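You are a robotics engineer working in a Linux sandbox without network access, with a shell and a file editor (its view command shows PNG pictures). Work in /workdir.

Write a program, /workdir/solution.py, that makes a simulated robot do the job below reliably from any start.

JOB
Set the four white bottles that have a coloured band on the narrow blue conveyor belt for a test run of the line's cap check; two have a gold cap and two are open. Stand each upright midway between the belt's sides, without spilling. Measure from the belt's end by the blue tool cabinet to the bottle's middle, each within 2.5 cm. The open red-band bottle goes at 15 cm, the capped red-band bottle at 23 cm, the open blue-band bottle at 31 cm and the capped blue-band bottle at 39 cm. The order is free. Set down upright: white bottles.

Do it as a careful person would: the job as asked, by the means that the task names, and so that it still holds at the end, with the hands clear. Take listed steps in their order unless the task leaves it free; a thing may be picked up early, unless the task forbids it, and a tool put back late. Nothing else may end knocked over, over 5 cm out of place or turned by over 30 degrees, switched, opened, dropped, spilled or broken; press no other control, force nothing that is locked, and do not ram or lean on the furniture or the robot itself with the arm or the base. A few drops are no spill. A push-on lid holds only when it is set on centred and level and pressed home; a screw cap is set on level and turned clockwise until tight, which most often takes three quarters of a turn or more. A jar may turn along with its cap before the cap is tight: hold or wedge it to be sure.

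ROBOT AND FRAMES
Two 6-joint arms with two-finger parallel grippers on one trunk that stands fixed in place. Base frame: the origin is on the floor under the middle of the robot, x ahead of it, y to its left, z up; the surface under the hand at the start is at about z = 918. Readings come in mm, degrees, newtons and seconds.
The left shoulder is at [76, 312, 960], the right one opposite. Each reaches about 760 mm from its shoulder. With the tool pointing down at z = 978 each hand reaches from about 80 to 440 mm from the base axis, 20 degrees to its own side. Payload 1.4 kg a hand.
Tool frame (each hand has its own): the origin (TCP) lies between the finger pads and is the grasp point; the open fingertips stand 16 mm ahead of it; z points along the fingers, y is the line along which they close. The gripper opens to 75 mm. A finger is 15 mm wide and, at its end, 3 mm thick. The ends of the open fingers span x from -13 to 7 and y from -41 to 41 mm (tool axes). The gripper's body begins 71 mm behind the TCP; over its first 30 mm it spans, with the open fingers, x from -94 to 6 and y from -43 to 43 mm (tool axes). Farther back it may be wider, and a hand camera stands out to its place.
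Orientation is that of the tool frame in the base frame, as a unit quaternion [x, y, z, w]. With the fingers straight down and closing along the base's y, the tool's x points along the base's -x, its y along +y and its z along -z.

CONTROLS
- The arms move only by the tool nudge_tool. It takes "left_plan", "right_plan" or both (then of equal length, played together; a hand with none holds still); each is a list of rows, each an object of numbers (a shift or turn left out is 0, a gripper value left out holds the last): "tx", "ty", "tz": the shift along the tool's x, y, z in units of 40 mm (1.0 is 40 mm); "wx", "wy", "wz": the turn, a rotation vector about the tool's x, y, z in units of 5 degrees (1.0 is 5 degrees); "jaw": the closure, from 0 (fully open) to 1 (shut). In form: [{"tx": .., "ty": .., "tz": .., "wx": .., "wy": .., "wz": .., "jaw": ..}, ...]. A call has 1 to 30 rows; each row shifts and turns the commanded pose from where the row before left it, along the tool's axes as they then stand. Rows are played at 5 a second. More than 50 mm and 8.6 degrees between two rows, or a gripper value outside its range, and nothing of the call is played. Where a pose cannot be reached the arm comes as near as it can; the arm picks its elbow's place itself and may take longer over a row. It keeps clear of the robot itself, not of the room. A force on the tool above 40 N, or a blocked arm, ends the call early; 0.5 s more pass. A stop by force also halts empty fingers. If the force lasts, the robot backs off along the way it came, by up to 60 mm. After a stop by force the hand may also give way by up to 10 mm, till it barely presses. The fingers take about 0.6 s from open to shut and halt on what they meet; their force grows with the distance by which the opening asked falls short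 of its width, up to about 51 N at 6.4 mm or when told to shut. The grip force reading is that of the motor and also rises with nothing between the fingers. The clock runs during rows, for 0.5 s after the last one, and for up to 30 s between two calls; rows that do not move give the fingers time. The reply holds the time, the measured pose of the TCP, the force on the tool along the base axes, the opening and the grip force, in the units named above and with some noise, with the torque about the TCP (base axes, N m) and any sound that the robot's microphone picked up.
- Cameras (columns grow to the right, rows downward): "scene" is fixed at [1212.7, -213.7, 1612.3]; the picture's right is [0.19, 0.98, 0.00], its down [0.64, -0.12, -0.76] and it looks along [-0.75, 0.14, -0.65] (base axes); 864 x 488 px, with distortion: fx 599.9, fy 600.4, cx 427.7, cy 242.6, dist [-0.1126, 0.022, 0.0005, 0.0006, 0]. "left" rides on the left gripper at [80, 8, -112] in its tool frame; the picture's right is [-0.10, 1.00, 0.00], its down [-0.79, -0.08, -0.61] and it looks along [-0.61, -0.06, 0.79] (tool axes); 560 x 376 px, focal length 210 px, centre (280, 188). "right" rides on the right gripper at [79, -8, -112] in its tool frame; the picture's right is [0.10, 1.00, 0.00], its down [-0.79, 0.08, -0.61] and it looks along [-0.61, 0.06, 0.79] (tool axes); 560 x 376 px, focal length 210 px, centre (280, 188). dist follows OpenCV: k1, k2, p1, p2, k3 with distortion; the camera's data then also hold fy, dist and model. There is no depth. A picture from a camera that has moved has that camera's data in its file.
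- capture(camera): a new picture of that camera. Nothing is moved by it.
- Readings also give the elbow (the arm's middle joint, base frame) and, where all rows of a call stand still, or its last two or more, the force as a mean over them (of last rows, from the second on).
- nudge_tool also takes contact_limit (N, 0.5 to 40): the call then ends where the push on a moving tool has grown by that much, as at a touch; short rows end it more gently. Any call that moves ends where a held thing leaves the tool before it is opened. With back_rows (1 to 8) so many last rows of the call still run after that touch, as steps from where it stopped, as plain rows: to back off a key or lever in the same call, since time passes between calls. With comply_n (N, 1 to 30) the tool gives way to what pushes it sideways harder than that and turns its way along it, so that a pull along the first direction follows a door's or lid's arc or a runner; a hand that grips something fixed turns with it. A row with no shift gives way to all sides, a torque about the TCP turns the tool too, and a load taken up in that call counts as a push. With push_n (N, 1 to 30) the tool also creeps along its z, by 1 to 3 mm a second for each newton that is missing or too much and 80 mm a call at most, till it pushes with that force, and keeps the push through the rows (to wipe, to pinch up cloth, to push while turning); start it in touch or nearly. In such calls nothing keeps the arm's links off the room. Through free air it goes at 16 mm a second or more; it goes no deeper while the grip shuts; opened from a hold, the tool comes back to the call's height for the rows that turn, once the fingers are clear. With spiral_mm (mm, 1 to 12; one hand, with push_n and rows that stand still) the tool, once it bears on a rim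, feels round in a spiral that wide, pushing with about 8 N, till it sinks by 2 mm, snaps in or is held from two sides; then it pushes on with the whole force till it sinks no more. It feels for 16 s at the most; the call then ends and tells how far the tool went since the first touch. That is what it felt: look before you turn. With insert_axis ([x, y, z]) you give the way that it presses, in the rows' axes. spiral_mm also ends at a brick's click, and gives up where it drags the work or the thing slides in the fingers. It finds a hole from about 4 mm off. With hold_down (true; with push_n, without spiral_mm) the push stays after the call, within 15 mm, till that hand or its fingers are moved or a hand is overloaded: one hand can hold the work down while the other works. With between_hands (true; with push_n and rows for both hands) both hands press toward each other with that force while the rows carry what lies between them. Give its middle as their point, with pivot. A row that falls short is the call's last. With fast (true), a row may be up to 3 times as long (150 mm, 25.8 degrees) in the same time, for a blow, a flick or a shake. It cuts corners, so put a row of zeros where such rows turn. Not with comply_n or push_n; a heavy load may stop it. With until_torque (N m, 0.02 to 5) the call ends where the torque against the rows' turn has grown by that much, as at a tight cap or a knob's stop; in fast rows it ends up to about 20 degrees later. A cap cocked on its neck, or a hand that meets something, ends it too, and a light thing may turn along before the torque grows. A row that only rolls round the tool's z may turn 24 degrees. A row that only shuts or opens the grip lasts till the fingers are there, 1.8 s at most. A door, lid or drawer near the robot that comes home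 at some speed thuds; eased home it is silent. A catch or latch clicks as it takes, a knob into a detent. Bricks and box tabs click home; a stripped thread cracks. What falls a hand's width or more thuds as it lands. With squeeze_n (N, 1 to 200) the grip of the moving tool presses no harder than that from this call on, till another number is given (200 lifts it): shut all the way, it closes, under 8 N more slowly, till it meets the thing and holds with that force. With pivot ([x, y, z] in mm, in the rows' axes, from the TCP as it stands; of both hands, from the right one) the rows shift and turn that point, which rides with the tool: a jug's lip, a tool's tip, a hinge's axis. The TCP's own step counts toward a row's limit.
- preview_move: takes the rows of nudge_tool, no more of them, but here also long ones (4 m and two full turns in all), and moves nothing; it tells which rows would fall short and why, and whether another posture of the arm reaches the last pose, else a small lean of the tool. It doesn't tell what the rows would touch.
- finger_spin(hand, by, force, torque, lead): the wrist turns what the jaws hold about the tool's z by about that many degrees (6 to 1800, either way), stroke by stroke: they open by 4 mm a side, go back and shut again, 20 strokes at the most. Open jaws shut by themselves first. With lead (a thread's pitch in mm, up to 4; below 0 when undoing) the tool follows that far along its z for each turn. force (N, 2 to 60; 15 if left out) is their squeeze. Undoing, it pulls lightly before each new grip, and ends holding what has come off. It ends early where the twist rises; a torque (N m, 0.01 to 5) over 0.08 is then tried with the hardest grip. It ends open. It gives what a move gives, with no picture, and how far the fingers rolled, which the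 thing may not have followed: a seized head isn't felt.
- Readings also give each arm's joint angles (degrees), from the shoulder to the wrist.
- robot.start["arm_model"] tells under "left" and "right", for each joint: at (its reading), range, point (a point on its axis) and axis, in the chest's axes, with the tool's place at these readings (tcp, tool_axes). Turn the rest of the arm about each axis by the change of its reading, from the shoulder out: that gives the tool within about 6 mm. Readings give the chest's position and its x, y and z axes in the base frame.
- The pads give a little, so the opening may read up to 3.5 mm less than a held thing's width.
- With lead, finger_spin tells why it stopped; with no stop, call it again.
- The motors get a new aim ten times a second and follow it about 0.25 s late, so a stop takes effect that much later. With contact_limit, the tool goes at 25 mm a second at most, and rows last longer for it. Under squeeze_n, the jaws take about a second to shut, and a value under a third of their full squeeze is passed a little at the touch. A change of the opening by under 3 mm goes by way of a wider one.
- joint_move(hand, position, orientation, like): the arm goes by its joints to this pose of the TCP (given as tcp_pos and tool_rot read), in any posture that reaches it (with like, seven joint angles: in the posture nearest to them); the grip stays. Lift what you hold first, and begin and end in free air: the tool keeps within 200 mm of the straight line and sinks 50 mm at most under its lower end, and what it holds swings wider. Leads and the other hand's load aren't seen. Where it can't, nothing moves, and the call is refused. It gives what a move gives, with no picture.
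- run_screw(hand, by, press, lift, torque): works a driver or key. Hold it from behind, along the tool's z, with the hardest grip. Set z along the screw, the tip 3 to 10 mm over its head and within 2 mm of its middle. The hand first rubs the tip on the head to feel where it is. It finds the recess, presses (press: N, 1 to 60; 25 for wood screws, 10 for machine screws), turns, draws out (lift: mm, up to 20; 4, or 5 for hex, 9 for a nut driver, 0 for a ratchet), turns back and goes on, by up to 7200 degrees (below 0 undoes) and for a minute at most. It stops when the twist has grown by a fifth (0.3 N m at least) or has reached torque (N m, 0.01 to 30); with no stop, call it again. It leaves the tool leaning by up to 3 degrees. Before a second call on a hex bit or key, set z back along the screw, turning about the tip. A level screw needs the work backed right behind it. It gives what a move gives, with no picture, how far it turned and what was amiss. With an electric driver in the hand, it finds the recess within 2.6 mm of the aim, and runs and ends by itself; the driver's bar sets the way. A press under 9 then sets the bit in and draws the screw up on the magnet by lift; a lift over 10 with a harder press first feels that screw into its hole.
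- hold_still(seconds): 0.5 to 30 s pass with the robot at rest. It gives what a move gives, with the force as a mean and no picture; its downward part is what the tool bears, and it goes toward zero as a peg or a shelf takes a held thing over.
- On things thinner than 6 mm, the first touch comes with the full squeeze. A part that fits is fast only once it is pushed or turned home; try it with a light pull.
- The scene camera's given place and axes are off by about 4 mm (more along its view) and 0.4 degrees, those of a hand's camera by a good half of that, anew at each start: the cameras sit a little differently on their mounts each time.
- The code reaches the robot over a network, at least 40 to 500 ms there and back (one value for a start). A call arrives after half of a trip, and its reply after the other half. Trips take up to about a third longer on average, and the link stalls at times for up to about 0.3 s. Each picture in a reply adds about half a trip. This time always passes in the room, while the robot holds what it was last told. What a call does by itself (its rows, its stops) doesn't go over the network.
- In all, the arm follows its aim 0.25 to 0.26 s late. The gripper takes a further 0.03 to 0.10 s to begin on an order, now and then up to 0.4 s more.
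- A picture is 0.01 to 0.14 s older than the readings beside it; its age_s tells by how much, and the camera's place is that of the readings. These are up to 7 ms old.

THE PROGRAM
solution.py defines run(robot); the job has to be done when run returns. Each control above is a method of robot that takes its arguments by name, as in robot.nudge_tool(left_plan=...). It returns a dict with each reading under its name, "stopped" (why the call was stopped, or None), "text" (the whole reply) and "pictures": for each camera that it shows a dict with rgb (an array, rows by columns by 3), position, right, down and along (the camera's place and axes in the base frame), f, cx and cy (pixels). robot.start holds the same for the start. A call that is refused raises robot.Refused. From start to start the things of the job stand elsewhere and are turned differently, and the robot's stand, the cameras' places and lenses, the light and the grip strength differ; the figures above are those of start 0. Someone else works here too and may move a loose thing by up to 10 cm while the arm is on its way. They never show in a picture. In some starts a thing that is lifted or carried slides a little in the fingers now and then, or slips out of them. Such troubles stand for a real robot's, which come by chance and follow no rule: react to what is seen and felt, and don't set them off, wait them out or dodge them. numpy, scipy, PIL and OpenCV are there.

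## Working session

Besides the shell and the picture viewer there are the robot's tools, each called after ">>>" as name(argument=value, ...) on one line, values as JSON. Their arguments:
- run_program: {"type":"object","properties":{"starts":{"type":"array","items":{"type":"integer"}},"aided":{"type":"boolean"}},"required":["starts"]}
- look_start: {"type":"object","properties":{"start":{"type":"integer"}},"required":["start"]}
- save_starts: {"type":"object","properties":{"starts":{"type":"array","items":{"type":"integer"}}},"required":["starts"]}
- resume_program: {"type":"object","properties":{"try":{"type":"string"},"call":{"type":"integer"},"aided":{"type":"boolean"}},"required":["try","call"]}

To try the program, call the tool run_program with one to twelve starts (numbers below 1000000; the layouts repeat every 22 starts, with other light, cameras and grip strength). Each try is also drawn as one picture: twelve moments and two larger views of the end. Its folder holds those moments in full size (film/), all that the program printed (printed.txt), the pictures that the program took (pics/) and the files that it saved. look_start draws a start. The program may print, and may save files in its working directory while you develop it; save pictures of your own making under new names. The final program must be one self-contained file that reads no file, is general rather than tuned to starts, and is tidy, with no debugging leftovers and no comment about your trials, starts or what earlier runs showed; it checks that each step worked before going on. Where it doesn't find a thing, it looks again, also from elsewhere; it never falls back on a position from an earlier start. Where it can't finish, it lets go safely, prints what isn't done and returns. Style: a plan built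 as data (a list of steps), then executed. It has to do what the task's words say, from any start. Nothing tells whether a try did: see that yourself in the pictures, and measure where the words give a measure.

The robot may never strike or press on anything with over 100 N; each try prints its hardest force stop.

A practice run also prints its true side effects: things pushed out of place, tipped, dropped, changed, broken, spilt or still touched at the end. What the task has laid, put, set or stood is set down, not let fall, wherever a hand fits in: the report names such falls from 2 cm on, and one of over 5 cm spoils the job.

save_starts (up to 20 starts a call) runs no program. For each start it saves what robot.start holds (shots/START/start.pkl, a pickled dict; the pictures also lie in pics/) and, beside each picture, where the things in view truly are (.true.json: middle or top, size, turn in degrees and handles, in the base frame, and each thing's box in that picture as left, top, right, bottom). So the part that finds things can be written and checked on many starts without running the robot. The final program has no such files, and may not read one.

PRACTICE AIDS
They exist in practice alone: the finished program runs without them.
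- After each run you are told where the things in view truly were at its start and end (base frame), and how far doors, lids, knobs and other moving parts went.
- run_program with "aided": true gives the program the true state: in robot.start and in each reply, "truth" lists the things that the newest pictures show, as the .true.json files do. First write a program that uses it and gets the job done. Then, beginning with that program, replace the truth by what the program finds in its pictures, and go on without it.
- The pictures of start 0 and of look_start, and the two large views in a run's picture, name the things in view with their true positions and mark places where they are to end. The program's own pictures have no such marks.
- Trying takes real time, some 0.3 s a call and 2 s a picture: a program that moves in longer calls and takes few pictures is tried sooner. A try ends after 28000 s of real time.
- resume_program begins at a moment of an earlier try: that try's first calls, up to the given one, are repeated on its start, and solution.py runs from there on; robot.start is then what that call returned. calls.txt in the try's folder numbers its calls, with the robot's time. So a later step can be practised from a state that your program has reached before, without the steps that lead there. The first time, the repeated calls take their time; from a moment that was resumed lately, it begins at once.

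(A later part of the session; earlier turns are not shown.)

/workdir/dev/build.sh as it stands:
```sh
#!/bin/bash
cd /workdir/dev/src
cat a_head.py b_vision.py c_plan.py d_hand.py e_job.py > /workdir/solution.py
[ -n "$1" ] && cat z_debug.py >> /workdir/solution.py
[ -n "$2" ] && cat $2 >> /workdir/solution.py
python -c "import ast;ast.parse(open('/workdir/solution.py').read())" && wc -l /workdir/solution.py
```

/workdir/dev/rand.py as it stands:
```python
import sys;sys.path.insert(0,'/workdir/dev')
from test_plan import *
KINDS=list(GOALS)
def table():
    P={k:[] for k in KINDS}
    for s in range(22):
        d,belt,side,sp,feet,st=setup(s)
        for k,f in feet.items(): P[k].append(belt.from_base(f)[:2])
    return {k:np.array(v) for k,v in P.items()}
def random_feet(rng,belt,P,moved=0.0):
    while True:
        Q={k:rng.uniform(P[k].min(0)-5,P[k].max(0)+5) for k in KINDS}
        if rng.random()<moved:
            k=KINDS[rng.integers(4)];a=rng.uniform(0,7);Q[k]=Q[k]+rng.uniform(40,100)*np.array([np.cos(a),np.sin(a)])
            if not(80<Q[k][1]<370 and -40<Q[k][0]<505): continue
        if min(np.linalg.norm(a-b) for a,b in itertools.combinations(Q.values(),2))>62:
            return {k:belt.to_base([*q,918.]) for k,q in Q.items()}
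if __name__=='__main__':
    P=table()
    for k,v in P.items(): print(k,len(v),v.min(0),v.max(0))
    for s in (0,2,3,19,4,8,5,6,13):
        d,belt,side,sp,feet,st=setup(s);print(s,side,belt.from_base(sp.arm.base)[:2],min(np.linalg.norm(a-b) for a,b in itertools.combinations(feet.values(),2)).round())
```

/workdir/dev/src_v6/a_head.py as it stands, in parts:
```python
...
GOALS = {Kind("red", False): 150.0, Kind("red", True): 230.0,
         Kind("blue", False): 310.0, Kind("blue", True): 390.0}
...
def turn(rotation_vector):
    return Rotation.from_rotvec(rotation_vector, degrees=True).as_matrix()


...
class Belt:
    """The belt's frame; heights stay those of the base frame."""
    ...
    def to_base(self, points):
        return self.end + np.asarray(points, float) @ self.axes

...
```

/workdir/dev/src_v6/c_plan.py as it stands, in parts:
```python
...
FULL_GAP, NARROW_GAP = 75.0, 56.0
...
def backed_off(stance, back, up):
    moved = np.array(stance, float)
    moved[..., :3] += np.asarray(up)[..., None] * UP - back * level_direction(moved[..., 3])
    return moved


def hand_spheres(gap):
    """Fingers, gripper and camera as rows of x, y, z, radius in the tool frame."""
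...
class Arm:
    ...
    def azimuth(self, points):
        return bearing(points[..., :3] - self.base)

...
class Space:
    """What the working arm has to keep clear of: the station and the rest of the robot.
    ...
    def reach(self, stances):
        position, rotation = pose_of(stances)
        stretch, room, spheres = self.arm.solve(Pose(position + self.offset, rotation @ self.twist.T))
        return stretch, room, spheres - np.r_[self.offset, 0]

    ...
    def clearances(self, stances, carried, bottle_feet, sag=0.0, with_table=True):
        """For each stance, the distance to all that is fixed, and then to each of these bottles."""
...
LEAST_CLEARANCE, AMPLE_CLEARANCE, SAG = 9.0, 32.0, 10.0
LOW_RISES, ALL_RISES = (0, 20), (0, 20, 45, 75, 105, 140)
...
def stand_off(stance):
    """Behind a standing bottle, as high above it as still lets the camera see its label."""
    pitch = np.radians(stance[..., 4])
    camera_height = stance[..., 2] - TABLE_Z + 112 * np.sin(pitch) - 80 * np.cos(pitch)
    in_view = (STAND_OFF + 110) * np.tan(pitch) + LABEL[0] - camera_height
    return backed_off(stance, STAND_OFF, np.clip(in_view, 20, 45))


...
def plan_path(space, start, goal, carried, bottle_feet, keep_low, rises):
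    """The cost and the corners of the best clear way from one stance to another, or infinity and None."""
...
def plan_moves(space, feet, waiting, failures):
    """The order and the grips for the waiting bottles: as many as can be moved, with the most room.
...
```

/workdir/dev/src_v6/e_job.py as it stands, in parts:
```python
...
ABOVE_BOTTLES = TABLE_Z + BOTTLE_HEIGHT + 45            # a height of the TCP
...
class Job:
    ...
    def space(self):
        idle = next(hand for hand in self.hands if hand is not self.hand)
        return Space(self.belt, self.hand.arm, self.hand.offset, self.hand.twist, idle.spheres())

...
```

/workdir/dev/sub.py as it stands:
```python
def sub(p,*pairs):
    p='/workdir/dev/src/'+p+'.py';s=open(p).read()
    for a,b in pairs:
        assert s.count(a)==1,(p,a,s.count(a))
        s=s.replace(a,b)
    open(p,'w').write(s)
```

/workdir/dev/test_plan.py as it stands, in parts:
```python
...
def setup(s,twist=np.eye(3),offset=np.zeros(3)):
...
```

```bash
cd /workdir; cp dev/final_v6.py solution.py; d=runs/033_start331; grep -n "SETBACK\|^== approach" $d/trace.txt | cut -c1-200; n=$(grep -n "SETBACK" $d/trace.txt | sed -n 3p | cut -d: -f1); sed -n "1,$((n+22))p" $d/trace.txt | grep -v "^locate\|^view" | cut -c1-190
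```

```text
20:== approach ro (59, 2) [447.8 -49.8 977.  102.6  27.5] [684.4 -48.5 979.   27.9  27.5] [148.  -0. 920.]
28:!! SETBACK there is no clear way
41:== approach ro (59, 2) [447.8 -49.8 977.  102.6  27.5] [684.4 -48.5 979.   27.9  27.5] [148.  -0. 920.]
49:!! SETBACK there is no clear way
62:== approach ro (59, 2) [447.8 -49.8 977.  102.6  27.5] [684.4 -48.5 979.   27.9  27.5] [148.  -0. 920.]
70:!! SETBACK there is no clear way
83:== approach ro (50, 3) [450.9 -53.2 968.  -27.4  30. ] [685.4 -54.4 970.   21.4  30. ] [154.   0. 920.]
124:!! SETBACK the open red-band bottle has slid in the fingers
138:== approach bc (59, 2) [ 405.4 -193.6  977.    27.    30. ] [ 685.2 -290.4  979.   -29.    30. ] [388.   0. 920.]
239:== approach ro (50, 3) [505.4 -48.4 968.   49.3  30. ] [685.4 -54.4 970.   21.4  30. ] [154.   0. 920.]
332:== approach rc (50, 3) [ 364.9 -112.   968.    31.7   30. ] [ 685.7 -128.4  970.    21.3   30. ] [228.   0. 920.]
446:== approach bo (50, 3) [ 428.2 -363.6  968.   -29.7   32.5] [ 686.2 -209.3  970.     2.3   32.5] [308.   0. 920.]
== find_belt
  end -88.8 True [683.2  94.8]
  fit_belt -3.0 [686.2  94.8] -89.72
  end 0.2 True [686.2  94.6]
  end -92.8 True [679.2  98.7]
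  fit_belt -2.9 [682.   98.8] -89.79
  end 0.2 True [682.   98.5]
standing_bottles S ro [149.5 234.3 918. ] q0.9 g0.0 d0.1 | rc [210.9 320.5 918. ] q0.9 g1.0 d0.1 | bo [459.7 258.2 918. ] q1.0 g0.0 d0.1 | bc [292.1 279.4 918. ] q0.9 g1.0 d0.1
== free_hand
drive #4 t3.6 at [ 399.4  187.  1078.5] [-0.5 51.4] lag [ 0.5 -0.9 -5.5] [0.  1.4 0.1] gap 75.1
== find_bottles
drive #6 t7.6 at [ 382.7  261.8 1098.8] [ 5.  50.2] lag [ 3.  -3.1 -0.6] [0.3 0.  0.3] gap 75.1
drive #7 t9.9 at [ 359.1  340.9 1111.1] [11.3 51.3] lag [ 1.1 -3.1  1. ] [ 0.1 -0.5  0.3] gap 75.1
drive #8 t12.4 at [ 334.6  445.1 1127.3] [19.2 52.9] lag [ 0.3 -1.5 -1.7] [-0.2  0.4  0.1] gap 75.1
standing_bottles S ro [149.5 234.3 918. ] q0.9 g0.0 d0.1 | rc [210.9 320.5 918. ] q0.9 g1.0 d0.1 | bo [459.7 258.2 918. ] q1.0 g0.0 d0.1 | bc [292.  279.4 918. ] q0.9 g1.0 d0.1
standing_bottles H rc [209.  310.5 909.7] q1.0 g1.0 d1.4 | bo [458.9 247.7 909.1] q1.0 g0.0 d1.0 | bc [291.  270.2 910.5] q1.0 g1.0 d1.4
== find_end
== approach ro (59, 2) [447.8 -49.8 977.  102.6  27.5] [684.4 -48.5 979.   27.9  27.5] [148.  -0. 920.]
drive #11 t18.4 at [ 293.3  388.5 1114.7] [41.2 43.2] lag [1.2 1.2 0.5] [0.1 0.2 0.2] gap 75.1
drive #12 t20.9 at [ 249.5  319.  1088.5] [61.6 36.8] lag [ 1.5  3.3 -0.6] [0.1 0.4 0.4] gap 75.1
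drive #13 t24.8 at [ 190.8  223.7 1061.1] [88.6 27.6] lag [0.8 1.9 1.4] [ 0.4  0.5 -0.1] gap 75.1
standing_bottles S ro [149.5 234.3 918. ] q0.9 g0.0 d0.1 | rc [210.9 320.5 918. ] q0.9 g1.0 d0.1 | bc [292.1 279.4 918. ] q0.9 g1.0 d0.1
standing_bottles H ro [139.4 238.8 916.3] q0.8 g0.0 d0.3
!! SETBACK there is no clear way
== find_belt
== free_hand
drive #17 t29.9 at [ 198.8  219.6 1083.6] [87.9 27.5] lag [-0.1  1.8  0.3] [ 0.2  0.1 -0.8] gap 58.0
== find_bottles
drive #19 t35.3 at [ 240.9  283.7 1095.9] [67.3 34.6] lag [ 0.9 -1.3 -0.8] [-0.5 -0.1 -0.1] gap 74.9
drive #20 t38.0 at [ 280.5  352.3 1115.2] [46.6 41.7] lag [ 0.7 -3.   2.3] [-0.1 -0.6 -0.6] gap 74.9
drive #21 t40.8 at [ 334.6  445.2 1125.7] [18.9 53.1] lag [-0.1 -1.3 -2. ] [-0.4  0.5 -0.3] gap 74.9
standing_bottles S ro [149.4 234.3 918. ] q0.9 g0.0 d0.1 | rc [210.9 320.5 918. ] q0.9 g1.0 d0.1 | bo [459.7 258.2 918. ] q1.0 g0.0 d0.1 | bc [292.1 279.4 918. ] q0.9 g1.0 d0.1
standing_bottles H rc [218.7 316.3 919.1] q1.0 g1.0 d1.3 | bc [300.3 274.5 918.9] q1.0 g1.0 d1.4 | bo [468.9 253.6 919.1] q1.0 g0.0 d1.0
== find_end
== approach ro (59, 2) [447.8 -49.8 977.  102.6  27.5] [684.4 -48.5 979.   27.9  27.5] [148.  -0. 920.]
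drive #24 t46.9 at [ 287.2  385.  1108.5] [39.  44.7] lag [1.1 1.5 1.5] [ 0.1 -0.   0.1] gap 74.9
drive #25 t49.3 at [ 245.5  317.3 1081.5] [60.6 38.2] lag [ 1.1  3.8 -2.3] [-0.3  0.5  0.6] gap 74.9
drive #26 t53.2 at [ 191.2  223.1 1061.9] [88.4 27.3] lag [0.9 1.7 0.6] [0.3 0.3 0.2] gap 74.9
standing_bottles S ro [149.5 234.3 918. ] q0.9 g0.0 d0.1 | rc [210.9 320.4 918. ] q0.9 g1.0 d0.1 | bc [292.1 279.5 918. ] q0.9 g1.0 d0.1
standing_bottles H ro [140.9 239.4 916.9] q0.8 g0.0 d0.3
!! SETBACK there is no clear way
== find_belt
== free_hand
drive #30 t58.2 at [ 198.   218.6 1084.2] [87.6 27.5] lag [-0.   1.8  1.3] [ 0.1  0.4 -0.6] gap 57.9
== find_bottles
drive #32 t63.0 at [ 232.4  273.3 1092.7] [70.6 33. ] lag [-0.   0.3 -1.7] [-0.7 -0.2  0.2] gap 74.9
drive #33 t66.1 at [ 283.9  355.8 1114.4] [44.5 43. ] lag [ 0.1 -2.9 -0.1] [-0.2 -0.1 -0.1] gap 74.9
drive #34 t68.7 at [ 336.1  445.1 1127.5] [18.8 52.3] lag [ 0.7 -1.3 -2.5] [-0.1  0.2 -0. ] gap 74.9
standing_bottles S ro [149.5 234.3 918. ] q0.9 g0.0 d0.1 | rc [210.9 320.5 918. ] q0.9 g1.0 d0.1 | bo [459.7 258.2 918. ] q1.0 g0.0 d0.1 | bc [292.  279.5 918. ] q0.9 g1.0 d0.1
standing_bottles H rc [218.3 316.  918.8] q1.0 g1.0 d1.3 | bo [468.9 252.9 918.4] q1.0 g0.0 d1.0 | bc [300.  274.5 918.7] q1.0 g1.0 d1.3
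== find_end
== approach ro (59, 2) [447.8 -49.8 977.  102.6  27.5] [684.4 -48.5 979.   27.9  27.5] [148.  -0. 920.]
drive #37 t74.9 at [ 287.6  385.6 1111.3] [39.1 44.5] lag [1.2 1.9 2.2] [0.2 0.1 0.3] gap 74.9
drive #38 t77.4 at [ 245.5  315.7 1082.9] [60.6 37.7] lag [ 0.5  2.6 -1.1] [-0.1  0.5  0.6] gap 74.9
drive #39 t81.2 at [ 191.5  224.  1061.6] [88.8 27.4] lag [0.6 1.5 1.4] [ 0.3  0.4 -0.3] gap 74.9
standing_bottles S rc [210.9 320.5 918. ] q0.9 g1.0 d0.1 | ro [149.5 234.3 918. ] q0.9 g0.0 d0.1 | bc [292.1 279.5 918. ] q0.9 g1.0 d0.1
standing_bottles H ro [140.6 239.3 917.4] q0.8 g0.0 d0.3
!! SETBACK there is no clear way
== find_belt
== free_hand
drive #43 t86.1 at [ 198.5  219.6 1083.2] [87.9 27.1] lag [-0.4  1.6  0.9] [-0.1  0.  -0.5] gap 58.0
== find_bottles
drive #45 t91.3 at [ 240.7  283.8 1095.5] [67.2 34.4] lag [ 0.7 -1.4 -0.4] [-0.4 -0.2 -0.1] gap 75.1
drive #46 t93.9 at [ 280.3  352.7 1113.7] [46.3 41.8] lag [ 0.4 -2.6  1.4] [-0.  -0.4 -0.3] gap 75.1
drive #47 t96.8 at [ 335.3  443.8 1126.6] [18.8 52.5] lag [ 0.4 -2.2 -2. ] [-0.4  0.1  0. ] gap 75.1
standing_bottles S ro [149.5 234.3 918. ] q0.9 g0.0 d0.1 | rc [210.9 320.5 918. ] q0.9 g1.0 d0.1 | bo [459.7 258.2 918. ] q1.0 g0.0 d0.1 | bc [292.  279.4 918. ] q0.9 g1.0 d0.1
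standing_bottles H rc [218.9 315.8 918.8] q1.0 g1.0 d1.3 | bo [469.5 253.2 918.7] q1.0 g0.0 d1.0 | bc [300.8 274.4 918.9] q1.0 g1.0 d1.3
== find_end
== approach ro (50, 3) [450.9 -53.2 968.  -27.4  30. ] [685.4 -54.4 970.   21.4  30. ] [154.   0. 920.]
drive #50 t102.1 at [ 278.7  407.8 1112.6] [ 7.1 46.7] lag [1.4 1.3 1.5] [-0.3  0.1 -0.1] gap 75.1
drive #51 t104.9 at [ 205.4  339.6 1081.4] [-9.9 38.8] lag [ 3.1  3.  -1.1] [-0.2  0.6 -0.6] gap 75.1
drive #52 t108.8 at [ 129.5  269.9 1062.5] [-27.7  30. ] lag [2.6 1.3 2.4] [-0.3  0.6 -0. ] gap 75.1
standing_bottles S ro [149.4 234.4 918. ] q0.9 g0.0 d0.1 | bo [459.7 258.2 918. ] q1.0 g0.0 d0.1
standing_bottles H ro [153. 234. 929.] q0.9 g0.0 d0.3 | bo [465.2 258.9 929.4] q1.0 g0.0 d0.4
drive #56 t112.9 at [ 125.5  269.8 1045.2] [-29.3  33.2] lag [0.8 0.6 5.6] [-0.5  0.6  0.8] gap 57.9
drive #57 t114.8 at [ 128.4  270.3 1022.8] [-27.5  30. ] lag [-0.8 -0.3 -4.5] [ 0.1  0.6 -0.2] gap 57.9
```

```bash
cd /workdir; sed -n 20,28p runs/033_start331/trace.txt | cut -c1-200; cat dev/rand3.py; cat dev/common.py; ls shots | head -3
```

```text
== approach ro (59, 2) [447.8 -49.8 977.  102.6  27.5] [684.4 -48.5 979.   27.9  27.5] [148.  -0. 920.]
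drive #11 t18.4 at [ 293.3  388.5 1114.7] [41.2 43.2] lag [1.2 1.2 0.5] [0.1 0.2 0.2] gap 75.1
drive #12 t20.9 at [ 249.5  319.  1088.5] [61.6 36.8] lag [ 1.5  3.3 -0.6] [0.1 0.4 0.4] gap 75.1
drive #13 t24.8 at [ 190.8  223.7 1061.1] [88.6 27.6] lag [0.8 1.9 1.4] [ 0.4  0.5 -0.1] gap 75.1
view #14 twist [ 0.6 -2.3 -3.3] offset [ 9.6  1.3 -8.2]
standing_bottles S ro [149.5 234.3 918. ] q0.9 g0.0 d0.1 | rc [210.9 320.5 918. ] q0.9 g1.0 d0.1 | bc [292.1 279.4 918. ] q0.9 g1.0 d0.1
standing_bottles H ro [139.4 238.8 916.3] q0.8 g0.0 d0.3
locate [-9.   4.  -1.6] of [-10.1   4.5  -1.7]
!! SETBACK there is no clear way
import sys;sys.path.insert(0,'/workdir/dev')
from rand import *
exec(''.join(open(f'/workdir/dev/src/{n}.py').read() for n in('d_hand','e_job')))
from multiprocessing import Pool
P=table()
def lookout(sp,belt,l):
    yaw=sp.arm.azimuth(belt.to_base([l.u,l.v,0]));x,y,_=sp.arm.base+l.radius*level_direction(yaw);return np.array([x,y,l.height,yaw+l.swing,l.pitch])
def one(i):
    rng=np.random.default_rng(i);s=i%22
    d,belt,side,sp,feet,st=setup(s)
    feet=random_feet(rng,belt,P,float(sys.argv[2]));f0={k:belt.from_base(f)[:2].round() for k,f in feet.items()}
    moves=plan_moves(sp,feet,list(feet),Counter())
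    out=[]
    for m in moves:
        obst=list(feet.values());res=[]
        for l in (TABLE_LOOKOUTS[0],TABLE_LOOKOUTS[1],TABLE_LOOKOUTS[2]):
            here=lookout(sp,belt,l);code=''
            for j,(back,pitch) in enumerate(((70, np.clip(m.pick[4] + 10, 38, 55)), (STAND_OFF, m.pick[4]))):
                above = np.r_[backed_off(m.pick, back, 0)[:2], ABOVE_BOTTLES, m.pick[3], pitch]
                if sp.reachable(above,LONGEST_STRETCH+6) and sp.clearances(above,hand_spheres(75),obst).min()>3:
                    code=str(j)
                    if plan_path(sp,here,above,hand_spheres(75),obst,False,ALL_RISES)[1] is None: code+='X'
                    here=above;break
            else: code='n'
            if plan_path(sp,here,stand_off(m.pick),hand_spheres(58),obst,False,ALL_RISES)[1] is None: code+='Y'
            res.append(code)
        out.append((m.kind.colour[0]+'oc'[m.kind.capped],m.grip[:2],round(m.pick[3]-sp.arm.azimuth(m.pick)),float(m.pick[4]),round(np.hypot(*(m.pick[:2]-sp.arm.base[:2]))),tuple(res)))
        feet[m.kind]=belt.to_base(m.spot)
    return i,s,f0,out
if __name__=='__main__':
    with Pool(2) as p: R=p.map(one,range(int(sys.argv[1])),chunksize=2)
    print(Counter(o[-1] for r in R for o in r[3]));print(Counter(len(r[3]) for r in R));print(sorted(Counter(abs(round(o[2],-1)) for r in R for o in r[3]).items()))
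    for i,s,f0,out in R:
        for o in out:
            if any(c!='0' and c!='1' for c in o[-1]): print(i,s,o)
import pickle,json,sys,numpy as np,cv2
from scipy.spatial.transform import Rotation as Ro
np.set_printoptions(precision=1,suppress=True,linewidth=200)
def load(s): return pickle.load(open(f'/workdir/shots/{s}/start.pkl','rb'))
def truth(s):
    T={}
    for s2 in {s,s%22}:
      for c in ['scene','right','left']:
        for t in json.load(open(f'/workdir/shots/{s2}/pics/000_{c}.true.json'))['things']:
            T[(t['name'],tuple(t.get('centre',t.get('top',[]))))]=t
    return list(T.values())
def line(things):
    b=[t for t in things if t['name'].startswith("belt's")][0]
    a=np.radians(b['yaw']+90);u=np.array([np.cos(a),np.sin(a),0]);v=np.array([u[1],-u[0],0])
    o=np.array(b['top'])-290*u;o[2]=0
    return o,u,v
def tbottles(things):
    out={}
    caps=[t['centre'] for t in things if t['name']=='gold cap']
    for t in things:
        if t['name'] in('reject bottle','sample bottle'):
            c=np.array(t['centre']);cap=any(np.linalg.norm(c-k)<48 for k in caps)
            out[('red' if t['name'][0]=='r' else 'blue',cap)]=c
    return out
def proj(p,X):
    C=np.array([p['right'],p['down'],p['along']]);Y=(np.asarray(X,float)-p['position'])@C.T
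    x,y=Y[...,0]/Y[...,2],Y[...,1]/Y[...,2]
    if 'dist' in p:
        k1,k2,p1,p2,k3=p['dist'];r=x*x+y*y;g=1+r*(k1+r*(k2+r*k3))
        x,y=x*g+2*p1*x*y+p2*(r+2*x*x),y*g+p1*(r+2*y*y)+2*p2*x*y
    return np.stack([p['f']*x+p['cx']-.5,p.get('fy',p['f'])*y+p['cy']-.5],-1)
def corrected(p,tcp,R):
    q=dict(p)
    for k in('right','down','along'): q[k]=R@p[k]
    q['position']=np.array(tcp)+R@(p['position']-np.array(tcp));return q
0
1
10
```

```bash
cd /workdir; cat dev/rand.py | head -40; cat > dev/t13.py <<'E'
import sys;sys.path.insert(0,'/workdir/dev')
from rand import *
exec(''.join(open(f'/workdir/dev/src/{n}.py').read() for n in('d_hand','e_job')))
d,belt,side,sp,feet,st=setup(1)
belt=Belt([682,98.5],-89.79)
sp=Space(belt,sp.arm,np.array([9.6+4,1.3+9,-9.8]),turn([0.6,-2.3,-3.3]),sp.other_arm_spheres)
K=list(GOALS)
F=[belt.to_base(p) for p in ([149.5,234.3,918],[210.9,320.5,918],[459.7,258.2,918],[292.1,279.4,918])]
here=np.r_[belt.to_base([199.8,219.7,1062.7]),88.6,27.6]
pick=np.array([447.8,-49.8,977,102.6,27.5])
for name,s in (('here',here),('standoff',stand_off(pick)),('pick',pick),('above',np.r_[backed_off(pick,45,0)[:2],ABOVE_BOTTLES,pick[3:]])):
    print(name,s,sp.reach(s)[:2],sp.clearances(s,hand_spheres(58),F,SAG))
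for t in np.linspace(0,1,8):
    s=here+t*(stand_off(pick)-here);print(s,sp.reach(s)[:2],sp.clearances(s,hand_spheres(58),F,SAG))
print(plan_path(sp,here,stand_off(pick),hand_spheres(58),F,False,ALL_RISES))
E
python dev/t13.py
```

```text
import sys;sys.path.insert(0,'/workdir/dev')
from test_plan import *
KINDS=list(GOALS)
def table():
    P={k:[] for k in KINDS}
    for s in range(22):
        d,belt,side,sp,feet,st=setup(s)
        for k,f in feet.items(): P[k].append(belt.from_base(f)[:2])
    return {k:np.array(v) for k,v in P.items()}
def random_feet(rng,belt,P,moved=0.0):
    while True:
        Q={k:rng.uniform(P[k].min(0)-5,P[k].max(0)+5) for k in KINDS}
        if rng.random()<moved:
            k=KINDS[rng.integers(4)];a=rng.uniform(0,7);Q[k]=Q[k]+rng.uniform(40,100)*np.array([np.cos(a),np.sin(a)])
            if not(80<Q[k][1]<370 and -40<Q[k][0]<505): continue
        if min(np.linalg.norm(a-b) for a,b in itertools.combinations(Q.values(),2))>62:
            return {k:belt.to_base([*q,918.]) for k,q in Q.items()}
if __name__=='__main__':
    P=table()
    for k,v in P.items(): print(k,len(v),v.min(0),v.max(0))
    for s in (0,2,3,19,4,8,5,6,13):
        d,belt,side,sp,feet,st=setup(s);print(s,side,belt.from_base(sp.arm.base)[:2],min(np.linalg.norm(a-b) for a,b in itertools.combinations(feet.values(),2)).round())
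here [ 463. -102. 1063.   89.   28.] (np.float64(475.0223919740035), np.float64(19.035321157167232)) [48. 35. 59. 87. 43.]
standoff [ 458.  -94. 1022.  103.   28.] (np.float64(500.24428056713845), np.float64(-4.683806430074981)) [ 40.  19.  43. 105.  28.]
pick [448. -50. 977. 103.  28.] (np.float64(469.79260439021067), np.float64(19.84771201680128)) [ 18.  11.  27. 143.  37.]
above [ 458.  -94. 1059.  103.   28.] (np.float64(519.5057977788099), np.float64(-22.855046320877193)) [ 39.  34.  53. 106.  59.]
[ 463. -102. 1063.   89.   28.] (np.float64(475.0223919740035), np.float64(19.035321157167232)) [48. 35. 59. 87. 43.]
[ 462. -101. 1057.   91.   28.] (np.float64(478.16692301636016), np.float64(16.132448868114395)) [47. 31. 55. 88. 44.]
[ 461. -100. 1051.   93.   28.] (np.float64(481.51805555948704), np.float64(13.052417559829706)) [45. 27. 52. 90. 45.]
[ 461.  -99. 1045.   95.   28.] (np.float64(485.04553006261847), np.float64(9.80606867895304)) [44. 24. 49. 92. 47.]
[ 460.  -97. 1039.   97.   28.] (np.float64(488.7163185240462), np.float64(6.404213765637863)) [43. 23. 46. 95. 43.]
[ 459.  -96. 1034.   99.   28.] (np.float64(492.49587790363444), np.float64(2.855430727530319)) [42. 21. 44. 98. 38.]
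[ 458.  -95. 1028.  101.   28.] (np.float64(496.34959635535415), np.float64(-0.8375025944776695)) [ 41.  19.  43. 101.  33.]
[ 458.  -94. 1022.  103.   28.] (np.float64(500.24428056713845), np.float64(-4.683806430074981)) [ 40.  19.  43. 105.  28.]
(inf, None)
```

```bash
cd /workdir; cat > dev/rand4.py <<'E'
import sys;sys.path.insert(0,'/workdir/dev')
from rand import *
exec(''.join(open(f'/workdir/dev/src/{n}.py').read() for n in('d_hand','e_job')))
from multiprocessing import Pool
P=table()
def one(i):
    rng=np.random.default_rng(i);s=i%22
    d,belt,side,sp,feet,st=setup(s)
    if i>=22: feet=random_feet(rng,belt,P,float(sys.argv[2]))
    sp.twist=turn(rng.normal(0,1.5,3)+[0,-2,0])
    moves=plan_moves(sp,feet,list(feet),Counter())
    out=[]
    for m in moves:
        room=[float(sp.reach(np.array([q,stand_off(q)]))[1].min()) for q in (m.pick,m.place)]
        obst=[f for k,f in feet.items() if k!=m.kind]
        cl=[float(sp.clearances(np.array([q,stand_off(q)]),hand_spheres(NARROW_GAP),obst).min()) for q in (m.pick,m.place)]
        out.append((m.kind.colour[0]+'oc'[m.kind.capped],m.grip[:2],round(m.pick[3]-sp.arm.azimuth(m.pick)),float(m.pick[4]),round(room[0]),round(room[1]),round(min(cl)),bool(m.low)))
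        feet[m.kind]=belt.to_base(m.spot)
    return i,s,out
if __name__=='__main__':
    with Pool(2) as p: R=p.map(one,range(int(sys.argv[1])),chunksize=2)
    O=[o for r in R for o in r[2]]
    print('moves',Counter(len(r[2]) for r in R),'grips',Counter(o[1] for o in O),'high',sum(not o[7] for o in O))
    for j,n in((4,'pick room'),(5,'place room'),(6,'clearance')): print(n,np.histogram([o[j] for o in O],[-9,4,8,12,16,20,30,200])[0])
    for i,s,out in R:
        for o in out:
            if min(o[4:6])<10: print(i,s,o)
E
nproc; time python dev/rand4.py 154 0.3
```

```text
2
moves Counter({4: 154}) grips Counter({(50, 3): 308, (59, 2): 298, (85, -5): 8, (86, -9): 1, (85, 0): 1}) high 0
pick room [  2   6   0   4   2  27 575]
place room [  0   0   0   0   0   0 616]
clearance [  0   0  13  36  86 432  49]
2 2 ('rc', (50, 3), -70, 35.0, 6, 59, 26, True)
8 8 ('bc', (59, 2), 70, 30.0, 6, 49, 21, True)
17 17 ('rc', (59, 2), -70, 37.5, 6, 55, 22, True)
36 14 ('rc', (50, 3), -70, 35.0, 3, 52, 14, True)
98 10 ('ro', (59, 2), -70, 27.5, 4, 57, 24, True)
119 9 ('bc', (59, 2), 70, 30.0, 6, 53, 18, True)
125 15 ('ro', (50, 3), 70, 30.0, 2, 60, 21, True)
134 2 ('ro', (50, 3), 70, 30.0, 4, 65, 23, True)
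real	4m28.924s
user	8m19.083s
sys	0m3.380s
```

```bash
cd /workdir/dev; python - <<'E'
from sub import sub
sub('c_plan',
('''    strain = np.maximum(space.reach(stances)[0] - 492, 0) ** 2 / 10
''',
'''    stretch, room, _ = space.reach(way[[0, -1]])
    strain = np.maximum(stretch[0] - 492, 0) ** 2 / 10 + 2 * np.maximum(14 - room.min(0), 0) ** 2
'''))
E
cd ..; time python dev/rand4.py 154 0.3
```

```text
moves Counter({4: 154}) grips Counter({(50, 3): 306, (59, 2): 300, (85, -5): 8, (86, -9): 1, (85, 0): 1}) high 0
pick room [  0   0   0   4   4  28 580]
place room [  0   0   0   0   0   0 616]
clearance [  0   0  14  37  85 431  49]
real	3m57.593s
user	7m36.548s
sys	0m2.867s
```

```bash
cd /workdir; dev/build.sh; cp solution.py dev/final_v7.py; cp -r dev/src dev/src_v7; diff dev/final_v6.py solution.py; awk 'length>120' solution.py | wc -l; tail -5 solution.py
```

```text
1359 /workdir/solution.py
633c633,634
<     strain = np.maximum(space.reach(stances)[0] - 492, 0) ** 2 / 10
---
>     stretch, room, _ = space.reach(way[[0, -1]])
>     strain = np.maximum(stretch[0] - 492, 0) ** 2 / 10 + 2 * np.maximum(14 - room.min(0), 0) ** 2
0
        except (Setback, robot.Refused) as problem:
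            problems[str(problem)] += 1
            print(f"Looking again, as {problem}.")
    for kind, along in GOALS.items():
        print(f"{'Done' if job.is_in_place(kind) else 'NOT DONE'}: the {name_of(kind)} at {along / 10:.0f} cm.")
```

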